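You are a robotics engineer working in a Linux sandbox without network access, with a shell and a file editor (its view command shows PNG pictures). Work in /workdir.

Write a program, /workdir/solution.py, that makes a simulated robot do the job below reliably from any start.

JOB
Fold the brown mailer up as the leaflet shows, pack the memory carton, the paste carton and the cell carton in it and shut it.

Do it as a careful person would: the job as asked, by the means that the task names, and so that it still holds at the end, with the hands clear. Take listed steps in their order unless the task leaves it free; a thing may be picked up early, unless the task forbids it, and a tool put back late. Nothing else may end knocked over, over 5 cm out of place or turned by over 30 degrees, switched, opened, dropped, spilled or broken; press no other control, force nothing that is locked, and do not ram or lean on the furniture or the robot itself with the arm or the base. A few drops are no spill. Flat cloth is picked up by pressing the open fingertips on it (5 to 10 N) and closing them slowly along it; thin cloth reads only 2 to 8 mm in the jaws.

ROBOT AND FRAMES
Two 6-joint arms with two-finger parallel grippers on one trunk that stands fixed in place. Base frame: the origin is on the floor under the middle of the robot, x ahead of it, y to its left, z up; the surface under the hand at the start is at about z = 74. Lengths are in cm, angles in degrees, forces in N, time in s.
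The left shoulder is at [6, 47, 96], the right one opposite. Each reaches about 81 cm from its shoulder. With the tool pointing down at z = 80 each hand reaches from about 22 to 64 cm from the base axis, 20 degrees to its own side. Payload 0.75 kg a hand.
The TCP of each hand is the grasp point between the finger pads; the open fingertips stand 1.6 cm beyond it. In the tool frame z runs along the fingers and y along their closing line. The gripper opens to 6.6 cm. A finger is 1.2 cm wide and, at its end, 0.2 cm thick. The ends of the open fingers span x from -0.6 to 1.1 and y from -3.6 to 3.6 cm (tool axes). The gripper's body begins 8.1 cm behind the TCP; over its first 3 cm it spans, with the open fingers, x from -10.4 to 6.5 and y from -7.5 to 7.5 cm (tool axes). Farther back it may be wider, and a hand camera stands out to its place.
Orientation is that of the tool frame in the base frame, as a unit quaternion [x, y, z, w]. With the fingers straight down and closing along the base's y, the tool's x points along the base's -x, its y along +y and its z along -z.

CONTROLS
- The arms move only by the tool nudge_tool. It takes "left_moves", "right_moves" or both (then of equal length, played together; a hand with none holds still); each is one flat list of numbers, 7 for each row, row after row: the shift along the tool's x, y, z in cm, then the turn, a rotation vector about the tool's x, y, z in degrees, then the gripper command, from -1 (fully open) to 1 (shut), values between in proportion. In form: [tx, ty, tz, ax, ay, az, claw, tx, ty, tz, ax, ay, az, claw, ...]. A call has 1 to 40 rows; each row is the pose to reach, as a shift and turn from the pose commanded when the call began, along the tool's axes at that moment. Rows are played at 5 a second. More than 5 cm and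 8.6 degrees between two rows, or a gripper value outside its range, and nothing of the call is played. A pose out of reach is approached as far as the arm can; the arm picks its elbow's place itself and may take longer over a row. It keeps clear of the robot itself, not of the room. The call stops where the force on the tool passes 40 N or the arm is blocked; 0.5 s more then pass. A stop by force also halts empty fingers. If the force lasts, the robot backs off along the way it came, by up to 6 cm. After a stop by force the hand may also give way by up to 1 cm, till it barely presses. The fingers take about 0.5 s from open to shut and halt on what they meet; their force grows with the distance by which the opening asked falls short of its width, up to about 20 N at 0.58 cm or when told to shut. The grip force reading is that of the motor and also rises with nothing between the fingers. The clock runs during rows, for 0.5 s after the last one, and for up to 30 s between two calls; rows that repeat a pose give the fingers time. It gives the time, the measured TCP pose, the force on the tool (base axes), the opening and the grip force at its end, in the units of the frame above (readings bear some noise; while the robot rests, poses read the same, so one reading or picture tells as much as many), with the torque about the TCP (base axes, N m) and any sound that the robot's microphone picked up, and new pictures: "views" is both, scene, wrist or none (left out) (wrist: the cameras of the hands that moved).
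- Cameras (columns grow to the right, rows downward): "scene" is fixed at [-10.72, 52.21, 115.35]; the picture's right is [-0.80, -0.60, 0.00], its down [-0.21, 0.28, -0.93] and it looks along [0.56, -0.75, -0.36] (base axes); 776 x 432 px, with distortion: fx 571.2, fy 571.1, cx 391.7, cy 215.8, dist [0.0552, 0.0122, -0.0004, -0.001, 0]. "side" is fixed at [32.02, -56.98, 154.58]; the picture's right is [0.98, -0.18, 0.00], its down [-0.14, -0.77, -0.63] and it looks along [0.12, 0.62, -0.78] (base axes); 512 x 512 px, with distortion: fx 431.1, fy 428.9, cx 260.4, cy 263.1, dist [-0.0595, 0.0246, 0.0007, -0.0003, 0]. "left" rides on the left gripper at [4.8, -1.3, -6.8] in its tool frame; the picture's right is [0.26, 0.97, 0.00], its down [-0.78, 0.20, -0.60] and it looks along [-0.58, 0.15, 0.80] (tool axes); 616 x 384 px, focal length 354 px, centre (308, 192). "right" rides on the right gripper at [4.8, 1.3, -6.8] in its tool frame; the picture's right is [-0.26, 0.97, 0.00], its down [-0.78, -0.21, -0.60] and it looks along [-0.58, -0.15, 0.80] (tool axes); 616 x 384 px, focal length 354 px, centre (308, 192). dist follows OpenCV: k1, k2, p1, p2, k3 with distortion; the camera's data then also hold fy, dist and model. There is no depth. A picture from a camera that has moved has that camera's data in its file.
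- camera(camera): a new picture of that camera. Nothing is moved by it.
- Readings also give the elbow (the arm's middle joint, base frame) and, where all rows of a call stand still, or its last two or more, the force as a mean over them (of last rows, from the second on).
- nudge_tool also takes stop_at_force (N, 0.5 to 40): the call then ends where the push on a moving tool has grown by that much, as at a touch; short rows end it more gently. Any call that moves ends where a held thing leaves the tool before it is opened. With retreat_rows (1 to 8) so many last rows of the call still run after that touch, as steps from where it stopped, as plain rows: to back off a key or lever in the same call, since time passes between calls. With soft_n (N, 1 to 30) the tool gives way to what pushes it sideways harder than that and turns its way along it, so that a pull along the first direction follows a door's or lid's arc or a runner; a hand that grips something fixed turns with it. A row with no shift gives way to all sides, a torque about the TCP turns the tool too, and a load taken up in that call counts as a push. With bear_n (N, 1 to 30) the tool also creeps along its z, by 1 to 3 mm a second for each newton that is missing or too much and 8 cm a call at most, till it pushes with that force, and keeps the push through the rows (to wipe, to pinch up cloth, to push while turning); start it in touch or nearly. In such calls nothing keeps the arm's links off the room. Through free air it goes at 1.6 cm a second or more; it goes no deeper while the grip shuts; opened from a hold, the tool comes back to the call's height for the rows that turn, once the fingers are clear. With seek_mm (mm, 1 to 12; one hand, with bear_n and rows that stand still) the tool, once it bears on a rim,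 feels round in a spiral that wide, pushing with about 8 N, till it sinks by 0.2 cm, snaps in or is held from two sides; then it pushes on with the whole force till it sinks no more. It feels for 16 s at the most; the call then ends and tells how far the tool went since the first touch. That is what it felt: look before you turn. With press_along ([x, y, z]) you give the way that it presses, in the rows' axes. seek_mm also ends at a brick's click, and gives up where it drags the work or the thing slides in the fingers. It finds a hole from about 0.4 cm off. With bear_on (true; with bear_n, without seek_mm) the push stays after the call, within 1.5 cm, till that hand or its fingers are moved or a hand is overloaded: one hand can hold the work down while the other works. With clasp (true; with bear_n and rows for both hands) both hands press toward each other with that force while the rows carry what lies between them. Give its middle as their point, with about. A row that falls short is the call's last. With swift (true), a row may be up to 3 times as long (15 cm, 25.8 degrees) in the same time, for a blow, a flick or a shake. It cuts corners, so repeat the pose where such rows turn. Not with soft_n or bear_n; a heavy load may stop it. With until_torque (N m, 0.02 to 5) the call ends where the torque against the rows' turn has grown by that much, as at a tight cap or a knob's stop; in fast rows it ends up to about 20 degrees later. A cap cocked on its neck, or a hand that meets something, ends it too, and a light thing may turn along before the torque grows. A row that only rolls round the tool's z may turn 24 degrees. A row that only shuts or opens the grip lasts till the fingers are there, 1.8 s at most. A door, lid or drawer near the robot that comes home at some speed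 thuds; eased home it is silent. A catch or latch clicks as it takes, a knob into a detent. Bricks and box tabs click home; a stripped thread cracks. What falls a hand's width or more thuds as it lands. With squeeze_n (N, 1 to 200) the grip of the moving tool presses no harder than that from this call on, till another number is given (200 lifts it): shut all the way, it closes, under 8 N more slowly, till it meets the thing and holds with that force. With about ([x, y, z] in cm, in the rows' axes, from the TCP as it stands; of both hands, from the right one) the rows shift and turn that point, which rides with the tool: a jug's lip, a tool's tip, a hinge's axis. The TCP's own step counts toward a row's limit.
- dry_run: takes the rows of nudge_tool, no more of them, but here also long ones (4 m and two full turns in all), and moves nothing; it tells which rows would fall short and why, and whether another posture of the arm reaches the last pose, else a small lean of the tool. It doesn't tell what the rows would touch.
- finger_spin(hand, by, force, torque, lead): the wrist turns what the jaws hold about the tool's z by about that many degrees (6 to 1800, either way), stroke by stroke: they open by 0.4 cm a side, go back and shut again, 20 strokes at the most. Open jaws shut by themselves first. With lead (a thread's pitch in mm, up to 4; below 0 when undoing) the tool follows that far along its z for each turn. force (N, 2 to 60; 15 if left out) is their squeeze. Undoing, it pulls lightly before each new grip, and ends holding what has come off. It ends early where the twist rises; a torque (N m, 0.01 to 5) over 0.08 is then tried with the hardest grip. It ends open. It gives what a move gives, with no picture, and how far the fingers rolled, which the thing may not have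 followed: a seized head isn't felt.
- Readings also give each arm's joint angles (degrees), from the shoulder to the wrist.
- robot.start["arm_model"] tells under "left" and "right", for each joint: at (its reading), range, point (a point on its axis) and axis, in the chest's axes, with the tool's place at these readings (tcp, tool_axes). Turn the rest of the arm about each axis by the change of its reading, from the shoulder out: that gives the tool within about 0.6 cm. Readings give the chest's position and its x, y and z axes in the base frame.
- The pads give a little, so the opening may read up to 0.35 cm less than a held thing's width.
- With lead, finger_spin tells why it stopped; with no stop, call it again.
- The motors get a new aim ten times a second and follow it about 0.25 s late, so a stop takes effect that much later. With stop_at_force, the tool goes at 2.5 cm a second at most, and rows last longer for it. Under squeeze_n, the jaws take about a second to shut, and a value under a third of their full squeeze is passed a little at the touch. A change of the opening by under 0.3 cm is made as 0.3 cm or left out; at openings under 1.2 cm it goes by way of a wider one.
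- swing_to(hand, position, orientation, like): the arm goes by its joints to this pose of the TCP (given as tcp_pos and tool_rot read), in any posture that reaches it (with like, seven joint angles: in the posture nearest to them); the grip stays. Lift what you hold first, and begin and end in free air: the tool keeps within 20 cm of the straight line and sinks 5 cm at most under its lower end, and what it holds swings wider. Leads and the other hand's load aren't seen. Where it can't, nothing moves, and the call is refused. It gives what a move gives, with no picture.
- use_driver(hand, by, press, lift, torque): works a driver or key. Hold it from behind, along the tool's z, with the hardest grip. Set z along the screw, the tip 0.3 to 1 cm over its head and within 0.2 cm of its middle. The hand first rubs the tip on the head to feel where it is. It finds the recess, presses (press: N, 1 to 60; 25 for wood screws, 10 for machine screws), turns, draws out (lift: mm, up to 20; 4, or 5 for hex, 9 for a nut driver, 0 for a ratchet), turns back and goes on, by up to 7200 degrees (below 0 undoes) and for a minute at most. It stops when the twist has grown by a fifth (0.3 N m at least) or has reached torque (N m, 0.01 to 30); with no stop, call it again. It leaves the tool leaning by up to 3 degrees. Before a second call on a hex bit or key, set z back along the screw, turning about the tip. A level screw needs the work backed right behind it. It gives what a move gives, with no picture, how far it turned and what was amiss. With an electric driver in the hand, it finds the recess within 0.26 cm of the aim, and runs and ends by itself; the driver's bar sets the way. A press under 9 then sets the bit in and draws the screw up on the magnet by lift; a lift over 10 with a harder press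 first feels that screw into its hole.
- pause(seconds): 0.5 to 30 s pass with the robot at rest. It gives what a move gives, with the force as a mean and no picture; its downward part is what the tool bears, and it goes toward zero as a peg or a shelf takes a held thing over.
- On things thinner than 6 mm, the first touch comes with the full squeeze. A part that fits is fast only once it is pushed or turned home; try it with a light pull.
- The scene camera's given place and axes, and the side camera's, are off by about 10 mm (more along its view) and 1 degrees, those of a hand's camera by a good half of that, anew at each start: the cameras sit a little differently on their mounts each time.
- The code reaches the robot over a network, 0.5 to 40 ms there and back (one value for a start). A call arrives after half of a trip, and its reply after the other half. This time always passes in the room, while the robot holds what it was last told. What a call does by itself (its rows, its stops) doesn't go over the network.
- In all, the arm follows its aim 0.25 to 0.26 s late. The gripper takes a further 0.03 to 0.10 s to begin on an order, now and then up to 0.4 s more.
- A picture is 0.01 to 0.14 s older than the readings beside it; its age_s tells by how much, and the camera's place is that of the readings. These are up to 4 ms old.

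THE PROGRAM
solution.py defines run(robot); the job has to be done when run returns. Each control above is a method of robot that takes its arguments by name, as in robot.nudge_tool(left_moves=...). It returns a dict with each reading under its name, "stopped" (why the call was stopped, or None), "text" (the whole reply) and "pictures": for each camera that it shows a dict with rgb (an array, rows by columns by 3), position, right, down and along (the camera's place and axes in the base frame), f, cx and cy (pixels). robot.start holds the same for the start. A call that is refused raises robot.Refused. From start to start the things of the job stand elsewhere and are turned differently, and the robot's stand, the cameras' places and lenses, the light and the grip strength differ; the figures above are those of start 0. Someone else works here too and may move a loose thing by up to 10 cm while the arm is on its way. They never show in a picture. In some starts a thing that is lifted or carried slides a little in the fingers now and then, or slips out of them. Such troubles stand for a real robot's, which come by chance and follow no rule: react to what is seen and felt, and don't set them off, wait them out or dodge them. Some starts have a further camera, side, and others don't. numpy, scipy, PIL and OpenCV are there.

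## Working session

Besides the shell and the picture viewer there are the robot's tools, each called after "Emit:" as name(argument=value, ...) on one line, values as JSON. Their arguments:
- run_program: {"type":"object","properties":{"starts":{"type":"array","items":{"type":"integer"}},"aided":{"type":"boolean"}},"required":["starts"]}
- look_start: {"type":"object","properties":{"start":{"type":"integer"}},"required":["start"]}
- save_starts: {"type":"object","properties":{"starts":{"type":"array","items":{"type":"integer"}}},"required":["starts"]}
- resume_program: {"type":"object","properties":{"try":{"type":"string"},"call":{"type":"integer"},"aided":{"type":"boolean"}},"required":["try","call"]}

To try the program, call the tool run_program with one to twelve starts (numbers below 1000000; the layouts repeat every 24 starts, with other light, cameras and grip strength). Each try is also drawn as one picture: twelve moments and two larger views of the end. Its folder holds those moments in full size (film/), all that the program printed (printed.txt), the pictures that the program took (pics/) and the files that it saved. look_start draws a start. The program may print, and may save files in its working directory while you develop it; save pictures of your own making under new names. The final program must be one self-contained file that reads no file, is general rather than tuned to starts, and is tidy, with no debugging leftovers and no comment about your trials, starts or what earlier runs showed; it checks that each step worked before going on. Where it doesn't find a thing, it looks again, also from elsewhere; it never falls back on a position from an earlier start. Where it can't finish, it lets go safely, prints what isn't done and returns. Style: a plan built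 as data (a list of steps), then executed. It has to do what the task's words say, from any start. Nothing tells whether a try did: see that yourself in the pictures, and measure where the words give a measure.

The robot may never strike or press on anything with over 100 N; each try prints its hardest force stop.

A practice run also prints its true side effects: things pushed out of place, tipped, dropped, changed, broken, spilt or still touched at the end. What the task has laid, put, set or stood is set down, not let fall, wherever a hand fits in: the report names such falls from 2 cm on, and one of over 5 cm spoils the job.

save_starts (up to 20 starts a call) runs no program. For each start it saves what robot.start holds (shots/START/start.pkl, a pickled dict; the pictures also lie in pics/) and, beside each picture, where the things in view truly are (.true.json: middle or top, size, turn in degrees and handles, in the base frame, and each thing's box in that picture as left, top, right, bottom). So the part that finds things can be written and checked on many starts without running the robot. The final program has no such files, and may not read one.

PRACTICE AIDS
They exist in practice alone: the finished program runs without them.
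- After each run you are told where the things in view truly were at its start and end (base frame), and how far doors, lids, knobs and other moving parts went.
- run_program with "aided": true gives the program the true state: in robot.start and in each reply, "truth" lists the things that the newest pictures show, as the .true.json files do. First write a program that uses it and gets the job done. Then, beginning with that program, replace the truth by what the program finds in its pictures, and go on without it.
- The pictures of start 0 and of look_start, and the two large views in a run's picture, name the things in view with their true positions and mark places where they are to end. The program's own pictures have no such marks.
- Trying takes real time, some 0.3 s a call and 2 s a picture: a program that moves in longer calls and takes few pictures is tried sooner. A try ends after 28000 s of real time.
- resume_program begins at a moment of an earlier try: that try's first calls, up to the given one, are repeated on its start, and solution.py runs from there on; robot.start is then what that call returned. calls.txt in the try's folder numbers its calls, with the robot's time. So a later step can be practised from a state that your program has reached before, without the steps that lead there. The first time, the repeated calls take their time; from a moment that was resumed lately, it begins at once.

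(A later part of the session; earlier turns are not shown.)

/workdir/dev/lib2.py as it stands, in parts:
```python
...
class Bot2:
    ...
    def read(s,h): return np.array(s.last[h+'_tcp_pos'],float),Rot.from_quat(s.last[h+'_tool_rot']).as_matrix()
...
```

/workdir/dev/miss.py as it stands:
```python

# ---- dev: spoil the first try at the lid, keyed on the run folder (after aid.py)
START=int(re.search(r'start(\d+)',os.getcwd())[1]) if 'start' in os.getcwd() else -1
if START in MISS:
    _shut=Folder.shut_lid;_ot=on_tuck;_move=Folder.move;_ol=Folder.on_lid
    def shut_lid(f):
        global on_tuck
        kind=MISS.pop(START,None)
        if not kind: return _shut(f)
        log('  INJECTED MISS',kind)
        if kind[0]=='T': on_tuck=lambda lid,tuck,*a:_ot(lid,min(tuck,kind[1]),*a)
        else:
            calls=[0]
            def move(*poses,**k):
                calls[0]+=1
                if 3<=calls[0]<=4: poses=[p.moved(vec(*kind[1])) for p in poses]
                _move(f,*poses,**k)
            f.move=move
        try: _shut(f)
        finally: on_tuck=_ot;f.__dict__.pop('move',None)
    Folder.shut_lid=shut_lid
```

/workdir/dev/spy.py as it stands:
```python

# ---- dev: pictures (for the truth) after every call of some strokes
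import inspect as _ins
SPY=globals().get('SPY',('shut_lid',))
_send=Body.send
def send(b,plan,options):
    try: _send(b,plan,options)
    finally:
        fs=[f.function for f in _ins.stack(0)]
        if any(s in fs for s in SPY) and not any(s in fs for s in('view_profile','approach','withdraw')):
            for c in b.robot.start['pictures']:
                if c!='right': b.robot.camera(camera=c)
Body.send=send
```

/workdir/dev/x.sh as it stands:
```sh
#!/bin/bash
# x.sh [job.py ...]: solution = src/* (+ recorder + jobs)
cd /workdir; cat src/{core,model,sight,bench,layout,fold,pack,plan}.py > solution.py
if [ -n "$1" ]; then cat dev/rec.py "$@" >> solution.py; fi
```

```bash
cd /workdir; cat > /tmp/cfg.py <<'E'
SPY=('shut_lid','lift_lid')
MISS={201:('T',85),203:('T',92),204:('O',(0.8,0,2.2)),205:('O',(0.5,0,1.6)),207:('T',92),208:('O',(0,0,3)),210:('O',(0.5,0,1.6)),211:('T',80)}
E
sleep 240; cat /tmp/sim_new.txt; pgrep -af sim.py; dev/x.sh /tmp/cfg.py dev/aid.py dev/spy.py dev/miss.py; python3 -c "import ast;ast.parse(open('solution.py').read())"
```

```text
r0 [ 37.5 -10. ] 905s 364c 207p cpu64 lslide:c30>[48,3,1] lcarry:m(15,180)>[54,12,81] lcarry:p(15,0)>[30,10,269] rcarry:p(15,180)>[64,-26,249] lcarry:c(25,0)>[64,16,-39] lcarry:m(15,180)>[38,8,81] rpack:m(15,0) rpack:p(15,180) lcarry:c(25,0)>[38,9,-99] rpack:c(15,180) 
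r21 [ 36.5 -11. ] 858s 331c 207p cpu54 rcarry:m(15,180)>[26,-46,-53] lcarry:p(35,180)>[59,4,161] rcarry:c(45,0)>[60,-42,23] rpack:m(15,180) lcarry:p(35,180)>[36,6,181] [make_first/carry/leave ease left -0.03] rpack:p(15,180) rpack:c(15,0) 
r3 [ 38.5 -11. ] 892s 372c 221p cpu38 lslide:p30>[53,14,46] lcarry:m(15,0)>[35,22,171] lcarry:p(15,180)>[54,14,86] lcarry:c(15,0)>[46,21,183] lcarry:m(15,0)>[29,12,91] rpack:m(15,0) lcarry:p(15,180)>[38,8,206] rpack:p(15,180) lcarry:c(15,0)>[38,9,223] rpack:c(15,180) 
r15 [ 41. -10.] 815s 317c 201p cpu40 rslide:m30>[48,-4,167] rcarry:m(15,180)>[59,-48,167] rcarry:p(15,0)>[32,-50,163] rcarry:c(15,0)>[42,-52,144] rpack:m(15,0) rpack:p(15,0) rpack:c(15,0) 
r20 [ 41. -10.] 814s 327c 190p cpu53 lcarry:m(15,0)>[42,22,189] lcarry:c(15,180)>[54,9,106] lcarry:m(15,0)>[35,9,209] rpack:m(15,180) lcarry:p(45,180)>[40,6,191] rpack:p(15,180) lcarry:c(15,180)>[38,8,206] rpack:c(15,180) 
r9 [ 41. -10.] 803s 317c 194p cpu59 rcarry:m(8,180)>[30,-42,128] lcarry:p(15,180)>[28,9,79] lcarry:c(15,180)>[54,10,88] [fold_ear carton right 0.3] rpack:m(15,0) rpack:p(15,0) lcarry:c(15,180)>[40,8,208] rpack:c(15,180) 
r22 [ 41. -10.] 885s 346c 210p cpu63 lcarry:m(25,180)>[47,0,188] rcarry:m(15,180)>[64,-40,248] lcarry:p(15,180)>[42,4,188] rcarry:p(25,180)>[36,-46,148] rpack:m(15,180) rpack:p(15,0) lcarry:c(15,0)>[38,8,81] rpack:c(15,0) 
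r7 [ 35.5 -14. ] 822s 313c 205p cpu50 rcarry:m(15,180)>[29,-51,326] rcarry:p(15,0)>[68,-36,34] rcarry:c(15,0)>[60,-45,52] rpack:m(15,180) rpack:p(15,0) rpack:c(15,0) 
r101 [ 41. -10.] 870s 352c 201p cpu49 lslide:m30>[54,14,72] lslide:c30>[46,10,86] lcarry:m(15,180)>[56,15,92] lcarry:p(15,0)>[28,9,97] lcarry:c(15,0)>[41,8,86] rcarry:c(25,0)>[28,-34,86] lcarry:m(15,180)>[38,8,212] rpack:m(15,180) rpack:p(15,0) rpack:c(15,0) 
r103 [ 35.5 -13. ] 822s 313c 205p cpu43 rcarry:m(15,0)>[29,-51,147] rcarry:p(15,180)>[68,-36,213] rcarry:c(15,0)>[60,-45,52] rpack:m(15,0) rpack:p(15,180) rpack:c(15,0) 
r106 [ 41. -10.] 933s 388c 211p cpu51 lslide:m30>[53,15,62] lslide:p30>[44,12,288] lcarry:m(15,180)>[56,15,82] lcarry:p(15,0)>[40,6,288] rcarry:p(25,180)>[68,-28,228] lcarry:c(25,180)>[65,16,171] lcarry:m(15,180)>[36,8,82] rpack:m(15,0) rcarry:p(25,180)>[66,-28,228] rpack:p(15,180) lcarry:c(25,180)>[38,8,211] rpack:c(15,180) 
r107 [ 40. -10.] 819s 320c 201p cpu41 rcarry:m(15,0)>[29,-44,180] lcarry:p(15,180)>[26,3,63] lcarry:c(45,0)>[62,6,318] rpack:m(15,0) rpack:p(12,180) lcarry:c(35,0)>[36,6,358] [make_first/carry/leave ease left -0.03] rpack:c(15,0) 
13428 timeout 1500 python3 dev/sim.py
```

Emit:
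run_program(starts=[201,203,204,205,207,208,210,211], aided=true)

```text
start 201: the program ran to its end; ended at 1191 s after 671 calls; force stops 0; side effects: none; picture: runs/076_start201/film.png
truly, at the start (base frame, cm): brown mailer middle [45.4, -26.7, 74.1], turned -97.0 degrees; memory carton middle [30.1, 1.6, 74.8], turned 68.0 degrees; brown mailer inside top [45.8, -26.8, 74.3], turned -97.0 degrees; paste carton middle [41.4, 2.6, 74.9], turned 59.0 degrees; cell carton middle [50.4, 9.8, 74.8], turned -113.0 degrees; brown mailer front wall middle [37.2, -25.7, 74.1], turned to 0.0 degrees (shut 90.0, open 0.0); brown mailer back wall middle [53.6, -27.7, 74.1], turned to -0.0 degrees (shut 90.0, open 0.0); brown mailer right front ear middle [36.0, -36.4, 74.1], turned to -0.0 degrees (shut 90.0, open 0.0); brown mailer right outer wall middle [43.9, -38.6, 74.1], turned to -0.0 degrees (shut 90.0, open 0.0); brown mailer left front ear middle [38.6, -15.0, 74.1], turned to -0.0 degrees (shut 90.0, open 0.0); brown mailer left outer wall middle [46.9, -14.8, 74.1], turned to -0.0 degrees (shut 90.0, open 0.0); brown mailer right back ear middle [52.1, -38.4, 74.1], turned to 0.0 degrees (shut 90.0, open 0.0); brown mailer right wall top middle [43.5, -42.1, 74.1], turned to -0.0 degrees (shut 90.0, open 0.0); brown mailer left back ear middle [54.8, -17.1, 74.1], turned to 0.0 degrees (shut 90.0, open 0.0); brown mailer left wall top middle [47.3, -11.3, 74.1], turned to -0.0 degrees (shut 90.0, open 0.0); brown mailer right inner wall middle [43.0, -45.4, 74.1], turned to -0.0 degrees (shut 90.0, open 0.0)
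truly, at the end (base frame, cm): brown mailer right wall top middle [40.4, -18.5, 80.5], turned to 82.3 degrees (shut 90.0, open 0.0); brown mailer left wall top middle [40.8, -1.5, 80.5], turned to 82.5 degrees (shut 90.0, open 0.0); brown mailer right outer wall middle [40.4, -18.8, 77.3], turned to 89.6 degrees (shut 90.0, open 0.0); brown mailer left outer wall middle [40.8, -1.2, 77.3], turned to 89.6 degrees (shut 90.0, open 0.0); brown mailer right inner wall middle [40.4, -18.1, 77.5], turned to 97.0 degrees (shut 90.0, open 0.0); brown mailer right lid wing middle [40.6, -17.5, 77.9], turned to 93.9 degrees (shut 90.0, open 0.0); brown mailer left inner wall middle [40.8, -1.9, 77.5], turned to 96.8 degrees (shut 90.0, open 0.0); brown mailer left lid wing middle [41.0, -2.5, 77.9], turned to 95.7 degrees (shut 90.0, open 0.0); brown mailer lid middle [40.6, -10.0, 80.2], turned to 91.5 degrees (shut 90.0, open 0.0); brown mailer front wall middle [35.4, -9.9, 77.3], turned to 89.3 degrees (shut 90.0, open 0.0); brown mailer tuck flap middle [35.7, -9.9, 77.2], turned to 88.1 degrees (shut 90.0, open 0.0); brown mailer back wall middle [45.7, -10.1, 77.3], turned to 91.1 degrees (shut 90.0, open 0.0); washing basket middle [40.0, -69.0, 75.7], turned -90.0 degrees; screen cloth middle [44.0, -71.5, 76.4], its own corners [[36.9, -62.5, 74.5], [35.0, -69.0, 74.5], [51.7, -75.8, 77.8], [50.2, -66.3, 76.7]], 29% lying open
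truly, parts that move: brown mailer front wall turns from 90 (shut) to 0 (open) degrees: 0 at the start, 0 to 140 on the way, 89.3 at the end; brown mailer back wall turns from 90 (shut) to 0 (open) degrees: -0 at the start, -0.1 to 92.7 on the way, 91.1 at the end; brown mailer right front ear turns from 90 (shut) to 0 (open) degrees: -0 at the start, -8.1 to 156.2 on the way, 89.4 at the end; brown mailer right outer wall turns from 90 (shut) to 0 (open) degrees: -0 at the start, -0 to 90.4 on the way, 89.6 at the end; brown mailer left front ear turns from 90 (shut) to 0 (open) degrees: -0 at the start, -7.2 to 160.8 on the way, 89.5 at the end; brown mailer left outer wall turns from 90 (shut) to 0 (open) degrees: -0 at the start, -0.1 to 90.4 on the way, 89.6 at the end; brown mailer right back ear turns from 90 (shut) to 0 (open) degrees: 0 at the start, -20.9 to 151.4 on the way, 89.4 at the end; brown mailer right wall top turns from 90 (shut) to 0 (open) degrees: -0 at the start, -0 to 97.7 on the way, 82.3 at the end
END

start 203: the program ran to its end; ended at 1318 s after 738 calls; force stops 0; side effects: none; picture: runs/076_start203/film.png
truly, at the start (base frame, cm): brown mailer middle [45.0, -25.1, 74.1], turned -153.0 degrees; memory carton middle [25.7, -5.9, 74.8], turned 119.0 degrees; brown mailer inside top [45.2, -25.5, 74.3], turned -153.0 degrees; paste carton middle [36.5, 3.0, 74.9], turned -98.0 degrees; cell carton middle [48.9, -0.4, 74.8], turned 79.0 degrees; brown mailer right lid wing middle [43.4, -44.3, 74.1], turned to 0.0 degrees (shut 90.0, open 0.0); brown mailer right back ear middle [39.1, -37.2, 74.1], turned to 0.0 degrees (shut 90.0, open 0.0); brown mailer lid middle [52.4, -39.8, 74.1], turned to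 -0.0 degrees (shut 90.0, open 0.0); brown mailer back wall middle [48.7, -32.5, 74.1], turned to -0.0 degrees (shut 90.0, open 0.0); brown mailer tuck flap middle [55.9, -46.7, 74.1], turned to -0.0 degrees (shut 90.0, open 0.0); brown mailer right outer wall middle [34.3, -30.5, 74.1], turned to -0.0 degrees (shut 90.0, open 0.0); brown mailer right wall top middle [31.2, -32.1, 74.1], turned to -0.0 degrees (shut 90.0, open 0.0); brown mailer right inner wall middle [28.1, -33.6, 74.1], turned to -0.0 degrees (shut 90.0, open 0.0); brown mailer left lid wing middle [61.3, -35.3, 74.1], turned to 0.0 degrees (shut 90.0, open 0.0); brown mailer right front ear middle [31.7, -22.6, 74.1], turned to -0.0 degrees (shut 90.0, open 0.0); brown mailer left back ear middle [58.3, -27.6, 74.1], turned to 0.0 degrees (shut 90.0, open 0.0)
truly, at the end (base frame, cm): brown mailer right wall top middle [42.1, -18.3, 80.5], turned to 78.0 degrees (shut 90.0, open 0.0); brown mailer left wall top middle [41.6, -1.3, 80.5], turned to 79.7 degrees (shut 90.0, open 0.0); brown mailer right outer wall middle [42.1, -18.6, 77.3], turned to 89.7 degrees (shut 90.0, open 0.0); brown mailer left outer wall middle [41.6, -1.0, 77.3], turned to 89.6 degrees (shut 90.0, open 0.0); brown mailer right inner wall middle [42.1, -17.9, 77.5], turned to 101.2 degrees (shut 90.0, open 0.0); brown mailer left inner wall middle [41.6, -1.7, 77.5], turned to 99.6 degrees (shut 90.0, open 0.0); brown mailer right lid wing middle [42.2, -17.3, 77.9], turned to 93.8 degrees (shut 90.0, open 0.0); brown mailer left lid wing middle [41.8, -2.3, 77.9], turned to 95.2 degrees (shut 90.0, open 0.0); brown mailer lid middle [41.9, -9.8, 80.2], turned to 91.5 degrees (shut 90.0, open 0.0); brown mailer front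 wall middle [36.7, -9.9, 77.3], turned to 89.3 degrees (shut 90.0, open 0.0); brown mailer tuck flap middle [37.0, -9.9, 77.2], turned to 88.1 degrees (shut 90.0, open 0.0); brown mailer back wall middle [46.9, -9.7, 77.3], turned to 91.2 degrees (shut 90.0, open 0.0)
truly, parts that move: brown mailer right lid wing turns from 90 (shut) to 0 (open) degrees: 0 at the start, -0.1 to 159.1 on the way, 93.8 at the end; brown mailer right back ear turns from 90 (shut) to 0 (open) degrees: 0 at the start, -21.1 to 148.1 on the way, 89.5 at the end; brown mailer lid turns from 90 (shut) to 0 (open) degrees: -0 at the start, -15.5 to 91.5 on the way, 91.5 at the end; brown mailer back wall turns from 90 (shut) to 0 (open) degrees: -0 at the start, -0 to 92.7 on the way, 91.2 at the end; brown mailer tuck flap turns from 90 (shut) to 0 (open) degrees: -0 at the start, -1.3 to 117.6 on the way, 88.1 at the end; brown mailer right outer wall turns from 90 (shut) to 0 (open) degrees: -0 at the start, -0 to 90.4 on the way, 89.7 at the end; brown mailer right wall top turns from 90 (shut) to 0 (open) degrees: -0 at the start, -0 to 92.4 on the way, 78 at the end; brown mailer right inner wall turns from 90 (shut) to 0 (open) degrees: -0 at the start, -0 to 118 on the way, 101.2 at the end
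END

start 204: the program ran to its end; ended at 1208 s after 714 calls; force stops 0; side effects: none; picture: runs/076_start204/film.png
truly, at the start (base frame, cm): brown mailer middle [41.9, -22.4, 74.1], turned -95.0 degrees; memory carton middle [41.4, 11.7, 74.8], turned -48.0 degrees; brown mailer inside top [42.3, -22.4, 74.3], turned -95.0 degrees; paste carton middle [55.4, 4.1, 74.9], turned 132.0 degrees; cell carton middle [51.9, 14.2, 74.8], turned 36.0 degrees; brown mailer left inner wall middle [43.6, -3.6, 74.1], turned to -0.0 degrees (shut 90.0, open 0.0); brown mailer right front ear middle [32.8, -32.3, 74.1], turned to -0.0 degrees (shut 90.0, open 0.0); brown mailer left wall top middle [43.3, -6.9, 74.1], turned to -0.0 degrees (shut 90.0, open 0.0); brown mailer right outer wall middle [40.8, -34.3, 74.1], turned to -0.0 degrees (shut 90.0, open 0.0); brown mailer front wall middle [33.7, -21.6, 74.1], turned to 0.0 degrees (shut 90.0, open 0.0); brown mailer right wall top middle [40.5, -37.8, 74.1], turned to -0.0 degrees (shut 90.0, open 0.0); brown mailer left front ear middle [34.8, -10.9, 74.1], turned to -0.0 degrees (shut 90.0, open 0.0); brown mailer right back ear middle [49.1, -33.8, 74.1], turned to 0.0 degrees (shut 90.0, open 0.0); brown mailer back wall middle [50.2, -23.1, 74.1], turned to -0.0 degrees (shut 90.0, open 0.0); brown mailer left outer wall middle [43.0, -10.4, 74.1], turned to -0.0 degrees (shut 90.0, open 0.0); brown mailer right inner wall middle [40.2, -41.2, 74.1], turned to -0.0 degrees (shut 90.0, open 0.0)
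truly, at the end (base frame, cm): brown mailer right wall top middle [39.0, -20.2, 80.5], turned to 79.6 degrees (shut 90.0, open 0.0); brown mailer right outer wall middle [39.0, -20.6, 77.3], turned to 89.6 degrees (shut 90.0, open 0.0); brown mailer left wall top middle [39.9, -3.2, 80.5], turned to 82.7 degrees (shut 90.0, open 0.0); brown mailer right inner wall middle [39.0, -19.9, 77.5], turned to 99.6 degrees (shut 90.0, open 0.0); brown mailer right lid wing middle [39.2, -19.3, 77.9], turned to 92.4 degrees (shut 90.0, open 0.0); brown mailer left outer wall middle [39.9, -2.9, 77.3], turned to 89.6 degrees (shut 90.0, open 0.0); brown mailer left inner wall middle [39.9, -3.6, 77.5], turned to 96.6 degrees (shut 90.0, open 0.0); brown mailer left lid wing middle [40.0, -4.3, 77.9], turned to 95.3 degrees (shut 90.0, open 0.0); brown mailer lid middle [39.5, -11.7, 80.2], turned to 91.5 degrees (shut 90.0, open 0.0); brown mailer front wall middle [34.3, -11.5, 77.3], turned to 89.3 degrees (shut 90.0, open 0.0); brown mailer tuck flap middle [34.6, -11.5, 77.2], turned to 88.1 degrees (shut 90.0, open 0.0); brown mailer back wall middle [44.5, -12.0, 77.3], turned to 91.1 degrees (shut 90.0, open 0.0); washing basket middle [40.0, -64.0, 75.7], turned -90.0 degrees; screen cloth middle [44.0, -66.5, 76.4], its own corners [[36.9, -57.5, 74.5], [35.0, -64.0, 74.5], [51.7, -70.8, 77.8], [50.2, -61.3, 76.7]], 29% lying open
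truly, parts that move: brown mailer left inner wall turns from 90 (shut) to 0 (open) degrees: -0 at the start, -0.1 to 110.5 on the way, 96.6 at the end; brown mailer right front ear turns from 90 (shut) to 0 (open) degrees: -0 at the start, -9.5 to 158.8 on the way, 89.5 at the end; brown mailer left wall top turns from 90 (shut) to 0 (open) degrees: -0 at the start, -0 to 98.2 on the way, 82.7 at the end; brown mailer right outer wall turns from 90 (shut) to 0 (open) degrees: -0 at the start, -0 to 90.4 on the way, 89.6 at the end; brown mailer front wall turns from 90 (shut) to 0 (open) degrees: 0 at the start, 0 to 140.5 on the way, 89.3 at the end; brown mailer right wall top turns from 90 (shut) to 0 (open) degrees: -0 at the start, -0 to 92.7 on the way, 79.6 at the end; brown mailer left front ear turns from 90 (shut) to 0 (open) degrees: -0 at the start, -14.4 to 160.7 on the way, 89.5 at the end; brown mailer right back ear turns from 90 (shut) to 0 (open) degrees: 0 at the start, -21.9 to 151.4 on the way, 89.5 at the end
END

start 205: the program ran to its end; ended at 1180 s after 692 calls; force stops 0; side effects: none; picture: runs/076_start205/film.png
truly, at the start (base frame, cm): brown mailer middle [34.8, -31.0, 74.1], turned -99.0 degrees; memory carton middle [36.7, -1.4, 74.8], turned -50.0 degrees; brown mailer inside top [35.2, -31.1, 74.3], turned -99.0 degrees; paste carton middle [55.8, -3.4, 74.9], turned 89.0 degrees; cell carton middle [46.1, -6.4, 74.8], turned -87.0 degrees; brown mailer left inner wall middle [37.6, -12.3, 74.1], turned to -0.0 degrees (shut 90.0, open 0.0); brown mailer right back ear middle [41.2, -42.8, 74.1], turned to 0.0 degrees (shut 90.0, open 0.0); brown mailer back wall middle [43.0, -32.2, 74.1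], turned to -0.0 degrees (shut 90.0, open 0.0); brown mailer left wall top middle [37.1, -15.7, 74.1], turned to -0.0 degrees (shut 90.0, open 0.0); brown mailer right lid wing middle [49.5, -43.3, 74.1], turned to 0.0 degrees (shut 90.0, open 0.0); brown mailer right outer wall middle [33.0, -42.9, 74.1], turned to -0.0 degrees (shut 90.0, open 0.0); brown mailer lid middle [51.0, -33.4, 74.1], turned to -0.0 degrees (shut 90.0, open 0.0); brown mailer right wall top middle [32.5, -46.3, 74.1], turned to -0.0 degrees (shut 90.0, open 0.0); brown mailer left outer wall middle [36.6, -19.1, 74.1], turned to -0.0 degrees (shut 90.0, open 0.0); brown mailer right inner wall middle [32.0, -49.7, 74.1], turned to -0.0 degrees (shut 90.0, open 0.0); brown mailer left front ear middle [28.3, -19.1, 74.1], turned to -0.0 degrees (shut 90.0, open 0.0)
truly, at the end (base frame, cm): brown mailer right wall top middle [40.1, -19.5, 80.5], turned to 81.5 degrees (shut 90.0, open 0.0); brown mailer left wall top middle [41.8, -2.5, 80.5], turned to 81.5 degrees (shut 90.0, open 0.0); brown mailer right outer wall middle [40.1, -19.8, 77.3], turned to 89.6 degrees (shut 90.0, open 0.0); brown mailer right inner wall middle [40.1, -19.1, 77.5], turned to 97.8 degrees (shut 90.0, open 0.0); brown mailer right lid wing middle [40.4, -18.5, 77.9], turned to 93.0 degrees (shut 90.0, open 0.0); brown mailer left outer wall middle [41.8, -2.2, 77.3], turned to 89.6 degrees (shut 90.0, open 0.0); brown mailer left inner wall middle [41.7, -2.9, 77.5], turned to 97.7 degrees (shut 90.0, open 0.0); brown mailer left lid wing middle [41.8, -3.5, 77.9], turned to 95.3 degrees (shut 90.0, open 0.0); brown mailer lid middle [41.0, -11.0, 80.2], turned to 91.5 degrees (shut 90.0, open 0.0); brown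 mailer front wall middle [35.8, -10.5, 77.3], turned to 89.3 degrees (shut 90.0, open 0.0); brown mailer tuck flap middle [36.1, -10.5, 77.2], turned to 88.1 degrees (shut 90.0, open 0.0); brown mailer back wall middle [46.0, -11.5, 77.3], turned to 91.1 degrees (shut 90.0, open 0.0)
truly, parts that move: brown mailer left inner wall turns from 90 (shut) to 0 (open) degrees: -0 at the start, -0 to 114.9 on the way, 97.7 at the end; brown mailer right back ear turns from 90 (shut) to 0 (open) degrees: 0 at the start, -21.2 to 149.7 on the way, 89.4 at the end; brown mailer back wall turns from 90 (shut) to 0 (open) degrees: -0 at the start, -0.1 to 92.7 on the way, 91.1 at the end; brown mailer left wall top turns from 90 (shut) to 0 (open) degrees: -0 at the start, -0 to 98.2 on the way, 81.5 at the end; brown mailer right lid wing turns from 90 (shut) to 0 (open) degrees: 0 at the start, 0 to 157.5 on the way, 93 at the end; brown mailer right outer wall turns from 90 (shut) to 0 (open) degrees: -0 at the start, -0 to 90.4 on the way, 89.6 at the end; brown mailer lid turns from 90 (shut) to 0 (open) degrees: -0 at the start, -14.1 to 91.5 on the way, 91.5 at the end; brown mailer right wall top turns from 90 (shut) to 0 (open) degrees: -0 at the start, -0 to 96.4 on the way, 81.5 at the end
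END

start 207: the program ran to its end; ended at 1197 s after 662 calls; force stops 0; side effects: none; picture: runs/076_start207/film.png
truly, at the start (base frame, cm): brown mailer middle [41.4, -34.8, 74.1], turned -9.0 degrees; memory carton middle [55.9, -1.8, 74.8], turned -12.0 degrees; brown mailer inside top [41.5, -34.4, 74.3], turned -9.0 degrees; paste carton middle [37.5, 3.6, 74.9], turned -156.0 degrees; cell carton middle [25.9, -9.2, 74.8], turned -34.0 degrees; brown mailer front wall middle [40.2, -43.0, 74.1], turned to 0.0 degrees (shut 90.0, open 0.0); brown mailer left front ear middle [29.6, -41.3, 74.1], turned to -0.0 degrees (shut 90.0, open 0.0); brown mailer left outer wall middle [29.6, -33.0, 74.1], turned to -0.0 degrees (shut 90.0, open 0.0); brown mailer left wall top middle [26.1, -32.5, 74.1], turned to -0.0 degrees (shut 90.0, open 0.0); brown mailer back wall middle [42.7, -26.6, 74.1], turned to -0.0 degrees (shut 90.0, open 0.0); brown mailer left back ear middle [32.0, -25.1, 74.1], turned to 0.0 degrees (shut 90.0, open 0.0); brown mailer left inner wall middle [22.8, -32.0, 74.1], turned to -0.0 degrees (shut 90.0, open 0.0); brown mailer right front ear middle [50.8, -44.5, 74.1], turned to -0.0 degrees (shut 90.0, open 0.0); brown mailer right outer wall middle [53.3, -36.6, 74.1], turned to -0.0 degrees (shut 90.0, open 0.0); brown mailer right back ear middle [53.3, -28.4, 74.1], turned to 0.0 degrees (shut 90.0, open 0.0); brown mailer right wall top middle [56.8, -37.2, 74.1], turned to -0.0 degrees (shut 90.0, open 0.0)
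truly, at the end (base frame, cm): brown mailer left wall top middle [41.6, -1.1, 80.5], turned to 81.3 degrees (shut 90.0, open 0.0); brown mailer right wall top middle [42.5, -18.1, 80.5], turned to 83.6 degrees (shut 90.0, open 0.0); brown mailer left outer wall middle [41.6, -0.8, 77.3], turned to 89.6 degrees (shut 90.0, open 0.0); brown mailer right outer wall middle [42.5, -18.5, 77.3], turned to 89.6 degrees (shut 90.0, open 0.0); brown mailer left inner wall middle [41.7, -1.5, 77.5], turned to 98.0 degrees (shut 90.0, open 0.0); brown mailer left lid wing middle [41.9, -2.1, 77.9], turned to 94.2 degrees (shut 90.0, open 0.0); brown mailer right inner wall middle [42.5, -17.7, 77.5], turned to 95.7 degrees (shut 90.0, open 0.0); brown mailer right lid wing middle [42.6, -17.2, 77.9], turned to 92.8 degrees (shut 90.0, open 0.0); brown mailer lid middle [42.1, -9.6, 80.2], turned to 91.5 degrees (shut 90.0, open 0.0); brown mailer front wall middle [36.9, -9.9, 77.3], turned to 89.3 degrees (shut 90.0, open 0.0); brown mailer tuck flap middle [37.2, -9.9, 77.2], turned to 88.1 degrees (shut 90.0, open 0.0); brown mailer back wall middle [47.2, -9.4, 77.3], turned to 91.2 degrees (shut 90.0, open 0.0); leaflet middle [80.2, -27.7, 87.3], turned -95.0 degrees
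truly, parts that move: brown mailer front wall turns from 90 (shut) to 0 (open) degrees: 0 at the start, 0 to 142.2 on the way, 89.3 at the end; brown mailer left front ear turns from 90 (shut) to 0 (open) degrees: -0 at the start, -11.9 to 168 on the way, 89.8 at the end; brown mailer left outer wall turns from 90 (shut) to 0 (open) degrees: -0 at the start, -0.2 to 90.4 on the way, 89.6 at the end; brown mailer left wall top turns from 90 (shut) to 0 (open) degrees: -0 at the start, -0 to 98.3 on the way, 81.3 at the end; brown mailer back wall turns from 90 (shut) to 0 (open) degrees: -0 at the start, -0 to 92.7 on the way, 91.2 at the end; brown mailer left back ear turns from 90 (shut) to 0 (open) degrees: 0 at the start, -24 to 150.3 on the way, 89.5 at the end; brown mailer left inner wall turns from 90 (shut) to 0 (open) degrees: -0 at the start, -0 to 112.8 on the way, 98 at the end; brown mailer right front ear turns from 90 (shut) to 0 (open) degrees: -0 at the start, -13.9 to 156 on the way, 89.4 at the end
END

start 208: the program ran to its end; ended at 517 s after 293 calls; force stops 0; side effects: none; picture: runs/076_start208/film.png
truly, at the start (base frame, cm): brown mailer middle [45.2, -9.4, 74.1], turned 149.0 degrees; memory carton middle [37.0, 24.3, 74.8], turned -66.0 degrees; brown mailer inside top [45.0, -9.7, 74.3], turned 149.0 degrees; paste carton middle [32.1, 13.5, 74.9], turned 53.0 degrees; cell carton middle [57.6, 15.1, 74.8], turned 92.0 degrees; brown mailer right back ear middle [31.8, -10.7, 74.1], turned to 0.0 degrees (shut 90.0, open 0.0); brown mailer right lid wing middle [28.1, -18.2, 74.1], turned to 0.0 degrees (shut 90.0, open 0.0); brown mailer back wall middle [40.9, -16.5, 74.1], turned to -0.0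 degrees (shut 90.0, open 0.0); brown mailer right outer wall middle [35.0, -3.1, 74.1], turned to -0.0 degrees (shut 90.0, open 0.0); brown mailer right wall top middle [32.0, -1.3, 74.1], turned to -0.0 degrees (shut 90.0, open 0.0); brown mailer lid middle [36.6, -23.4, 74.1], turned to -0.0 degrees (shut 90.0, open 0.0); brown mailer right inner wall middle [29.1, 0.5, 74.1], turned to -0.0 degrees (shut 90.0, open 0.0); brown mailer right front ear middle [40.3, 3.2, 74.1], turned to -0.0 degrees (shut 90.0, open 0.0); brown mailer tuck flap middle [32.6, -30.0, 74.1], turned to 0.0 degrees (shut 90.0, open 0.0); brown mailer front wall middle [49.5, -2.3, 74.1], turned to 0.0 degrees (shut 90.0, open 0.0); brown mailer left back ear middle [50.1, -21.9, 74.1], turned to 0.0 degrees (shut 90.0, open 0.0)
truly, at the end (base frame, cm): brown mailer middle [41.6, -10.5, 74.2], turned -87.0 degrees; memory carton middle [37.0, 24.3, 74.8], turned -66.0 degrees; brown mailer inside top [42.0, -10.5, 74.3], turned -87.0 degrees; paste carton middle [29.4, 19.6, 74.9], turned 73.0 degrees; cell carton middle [57.6, 15.1, 74.8], turned 92.0 degrees; brown mailer right front ear middle [36.6, -21.5, 77.1], turned to -2.0 degrees (shut 90.0, open 0.0); brown mailer left lid wing middle [51.0, 0.0, 84.4], turned to 0.4 degrees (shut 90.0, open 0.0); brown mailer right inner wall middle [42.6, -29.3, 74.4], turned to 1.1 degrees (shut 90.0, open 0.0); brown mailer left inner wall middle [40.6, 8.4, 74.2], turned to -0.1 degrees (shut 90.0, open 0.0); brown mailer left front ear middle [35.5, 0.0, 77.1], turned to -1.6 degrees (shut 90.0, open 0.0); brown mailer right wall top middle [42.4, -26.0, 74.2], turned to 1.0 degrees (shut 90.0, open 0.0); brown mailer right lid wing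 middle [52.0, -20.0, 84.4], turned to 0.0 degrees (shut 90.0, open 0.0); brown mailer left wall top middle [40.8, 5.0, 74.2], turned to 1.0 degrees (shut 90.0, open 0.0); brown mailer right outer wall middle [42.2, -22.5, 74.2], turned to 0.5 degrees (shut 90.0, open 0.0); brown mailer left back ear middle [45.5, -1.7, 77.8], turned to 88.9 degrees (shut 90.0, open 0.0); brown mailer left outer wall middle [41.0, 1.5, 74.2], turned to -0.0 degrees (shut 90.0, open 0.0)
truly, parts that move: brown mailer right back ear turns from 90 (shut) to 0 (open) degrees: 0 at the start, -23.4 to 49.9 on the way, -2.8 at the end; brown mailer right lid wing turns from 90 (shut) to 0 (open) degrees: 0 at the start, 0 to 0.5 on the way, 0 at the end; brown mailer back wall turns from 90 (shut) to 0 (open) degrees: -0 at the start, -0.1 to 86.2 on the way, 64.8 at the end; brown mailer right outer wall turns from 90 (shut) to 0 (open) degrees: -0 at the start, -0 to 0.5 on the way, 0.5 at the end; brown mailer right wall top turns from 90 (shut) to 0 (open) degrees: -0 at the start, -0 to 1.3 on the way, 1 at the end; brown mailer lid turns from 90 (shut) to 0 (open) degrees: -0 at the start, -0 to 12.6 on the way, 0.3 at the end; brown mailer right inner wall turns from 90 (shut) to 0 (open) degrees: -0 at the start, -0 to 1.3 on the way, 1.1 at the end; brown mailer right front ear turns from 90 (shut) to 0 (open) degrees: -0 at the start, -11.9 to 49.5 on the way, -2 at the end
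NOT DONE fold the left front ear in

start 210: the program ran to its end; ended at 1268 s after 747 calls; force stops 4, the hardest at 40 N; side effects: none; picture: runs/076_start210/film.png
truly, at the start (base frame, cm): brown mailer middle [35.2, -33.4, 74.1], turned -154.0 degrees; memory carton middle [30.4, -6.1, 74.8], turned 165.0 degrees; brown mailer inside top [35.3, -33.8, 74.3], turned -154.0 degrees; paste carton middle [38.1, 3.7, 74.9], turned -128.0 degrees; cell carton middle [55.1, -6.4, 74.8], turned 76.0 degrees; brown mailer back wall middle [38.9, -40.8, 74.1], turned to -0.0 degrees (shut 90.0, open 0.0); brown mailer lid middle [42.5, -48.1, 74.1], turned to -0.0 degrees (shut 90.0, open 0.0); brown mailer right lid wing middle [33.5, -52.6, 74.1], turned to 0.0 degrees (shut 90.0, open 0.0); brown mailer right back ear middle [29.2, -45.5, 74.1], turned to 0.0 degrees (shut 90.0, open 0.0); brown mailer left lid wing middle [51.4, -43.6, 74.1], turned to 0.0 degrees (shut 90.0, open 0.0); brown mailer left back ear middle [48.4, -35.9, 74.1], turned to 0.0 degrees (shut 90.0, open 0.0); brown mailer tuck flap middle [45.9, -55.1, 74.1], turned to -0.0 degrees (shut 90.0, open 0.0); brown mailer left front ear middle [41.1, -21.3, 74.1], turned to -0.0 degrees (shut 90.0, open 0.0); brown mailer front wall middle [31.5, -26.0, 74.1], turned to 0.0 degrees (shut 90.0, open 0.0); brown mailer right outer wall middle [24.4, -38.7, 74.1], turned to -0.0 degrees (shut 90.0, open 0.0); brown mailer left outer wall middle [45.9, -28.0, 74.1], turned to -0.0 degrees (shut 90.0, open 0.0)
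truly, at the end (base frame, cm): brown mailer right wall top middle [39.2, -19.0, 80.5], turned to 81.4 degrees (shut 90.0, open 0.0); brown mailer left wall top middle [40.9, -2.1, 80.5], turned to 82.8 degrees (shut 90.0, open 0.0); brown mailer right outer wall middle [39.1, -19.3, 77.3], turned to 89.6 degrees (shut 90.0, open 0.0); brown mailer right inner wall middle [39.2, -18.6, 77.5], turned to 97.9 degrees (shut 90.0, open 0.0); brown mailer right lid wing middle [39.4, -18.0, 77.9], turned to 94.8 degrees (shut 90.0, open 0.0); brown mailer left outer wall middle [41.0, -1.7, 77.3], turned to 89.6 degrees (shut 90.0, open 0.0); brown mailer left inner wall middle [40.9, -2.4, 77.5], turned to 96.5 degrees (shut 90.0, open 0.0); brown mailer left lid wing middle [41.0, -3.1, 77.9], turned to 95.3 degrees (shut 90.0, open 0.0); brown mailer lid middle [40.1, -10.5, 80.2], turned to 91.5 degrees (shut 90.0, open 0.0); brown mailer front wall middle [34.9, -10.0, 77.3], turned to 89.3 degrees (shut 90.0, open 0.0); brown mailer tuck flap middle [35.2, -10.0, 77.2], turned to 88.1 degrees (shut 90.0, open 0.0); brown mailer back wall middle [45.1, -11.1, 77.3], turned to 91.2 degrees (shut 90.0, open 0.0)
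truly, parts that move: brown mailer back wall turns from 90 (shut) to 0 (open) degrees: -0 at the start, -0.1 to 92.7 on the way, 91.2 at the end; brown mailer lid turns from 90 (shut) to 0 (open) degrees: -0 at the start, -16 to 91.5 on the way, 91.5 at the end; brown mailer right lid wing turns from 90 (shut) to 0 (open) degrees: 0 at the start, 0 to 160.1 on the way, 94.8 at the end; brown mailer right back ear turns from 90 (shut) to 0 (open) degrees: 0 at the start, -20.4 to 151.8 on the way, 89.4 at the end; brown mailer left lid wing turns from 90 (shut) to 0 (open) degrees: 0 at the start, 0 to 161.2 on the way, 95.3 at the end; brown mailer left back ear turns from 90 (shut) to 0 (open) degrees: 0 at the start, -19.1 to 150.1 on the way, 89.5 at the end; brown mailer tuck flap turns from 90 (shut) to 0 (open) degrees: -0 at the start, -1 to 124.3 on the way, 88.1 at the end; brown mailer left front ear turns from 90 (shut) to 0 (open) degrees: -0 at the start, -9.7 to 165.6 on the way, 89.5 at the end
END

start 211: the program ran to its end; ended at 1240 s after 710 calls; force stops 0; side effects: none; picture: runs/076_start211/film.png
truly, at the start (base frame, cm): brown mailer middle [51.7, -24.4, 74.1], turned 143.0 degrees; memory carton middle [53.4, 5.1, 74.8], turned -64.0 degrees; brown mailer inside top [51.4, -24.7, 74.3], turned 143.0 degrees; paste carton middle [38.9, 13.2, 74.9], turned -138.0 degrees; cell carton middle [30.7, 5.0, 74.8], turned 108.0 degrees; brown mailer right back ear middle [38.2, -24.5, 74.1], turned to 0.0 degrees (shut 90.0, open 0.0); brown mailer right lid wing middle [33.8, -31.5, 74.1], turned to 0.0 degrees (shut 90.0, open 0.0); brown mailer back wall middle [46.7, -31.0, 74.1], turned to -0.0 degrees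 (shut 90.0, open 0.0); brown mailer lid middle [41.8, -37.5, 74.1], turned to -0.0 degrees (shut 90.0, open 0.0); brown mailer right outer wall middle [42.1, -17.2, 74.1], turned to -0.0 degrees (shut 90.0, open 0.0); brown mailer right wall top middle [39.3, -15.1, 74.1], turned to -0.0 degrees (shut 90.0, open 0.0); brown mailer right inner wall middle [36.6, -13.1, 74.1], turned to -0.0 degrees (shut 90.0, open 0.0); brown mailer tuck flap middle [37.2, -43.8, 74.1], turned to -0.0 degrees (shut 90.0, open 0.0); brown mailer right front ear middle [47.9, -11.4, 74.1], turned to -0.0 degrees (shut 90.0, open 0.0); brown mailer left lid wing middle [49.9, -43.5, 74.1], turned to 0.0 degrees (shut 90.0, open 0.0); brown mailer left back ear middle [55.4, -37.3, 74.1], turned to 0.0 degrees (shut 90.0, open 0.0)
truly, at the end (base frame, cm): brown mailer right wall top middle [41.6, -18.8, 80.5], turned to 82.7 degrees (shut 90.0, open 0.0); brown mailer left wall top middle [41.9, -1.8, 80.5], turned to 81.9 degrees (shut 90.0, open 0.0); brown mailer right outer wall middle [41.6, -19.1, 77.3], turned to 89.6 degrees (shut 90.0, open 0.0); brown mailer right inner wall middle [41.6, -18.4, 77.5], turned to 96.6 degrees (shut 90.0, open 0.0); brown mailer left front ear middle [39.0, -1.7, 77.2], turned to 89.5 degrees (shut 90.0, open 0.0); brown mailer right lid wing middle [41.7, -17.9, 77.9], turned to 93.4 degrees (shut 90.0, open 0.0); brown mailer left outer wall middle [41.9, -1.4, 77.3], turned to 89.6 degrees (shut 90.0, open 0.0); brown mailer left inner wall middle [41.9, -2.1, 77.5], turned to 97.4 degrees (shut 90.0, open 0.0); brown mailer left lid wing middle [42.0, -2.7, 77.9], turned to 93.8 degrees (shut 90.0, open 0.0); brown mailer lid middle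 [41.8, -10.3, 80.2], turned to 91.5 degrees (shut 90.0, open 0.0); brown mailer front wall middle [36.5, -10.2, 77.3], turned to 89.3 degrees (shut 90.0, open 0.0); brown mailer tuck flap middle [36.8, -10.2, 77.2], turned to 88.1 degrees (shut 90.0, open 0.0); brown mailer back wall middle [46.8, -10.4, 77.3], turned to 91.1 degrees (shut 90.0, open 0.0); washing basket middle [40.0, -64.0, 75.7], turned -90.0 degrees; screen cloth middle [44.0, -66.5, 76.4], its own corners [[36.9, -57.5, 74.5], [35.0, -64.0, 74.5], [51.7, -70.8, 77.8], [50.2, -61.3, 76.7]], 29% lying open
truly, parts that move: brown mailer right back ear turns from 90 (shut) to 0 (open) degrees: 0 at the start, -19.1 to 148.7 on the way, 89.4 at the end; brown mailer right lid wing turns from 90 (shut) to 0 (open) degrees: 0 at the start, 0 to 158.5 on the way, 93.4 at the end; brown mailer back wall turns from 90 (shut) to 0 (open) degrees: -0 at the start, -0.1 to 92.7 on the way, 91.1 at the end; brown mailer lid turns from 90 (shut) to 0 (open) degrees: -0 at the start, -15.5 to 91.5 on the way, 91.5 at the end; brown mailer right outer wall turns from 90 (shut) to 0 (open) degrees: -0 at the start, -0 to 90.4 on the way, 89.6 at the end; brown mailer right wall top turns from 90 (shut) to 0 (open) degrees: -0 at the start, -0 to 96.4 on the way, 82.7 at the end; brown mailer right inner wall turns from 90 (shut) to 0 (open) degrees: -0 at the start, -0 to 118.4 on the way, 96.6 at the end; brown mailer tuck flap turns from 90 (shut) to 0 (open) degrees: -0 at the start, -0.4 to 121.9 on the way, 88.1 at the end
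END
```

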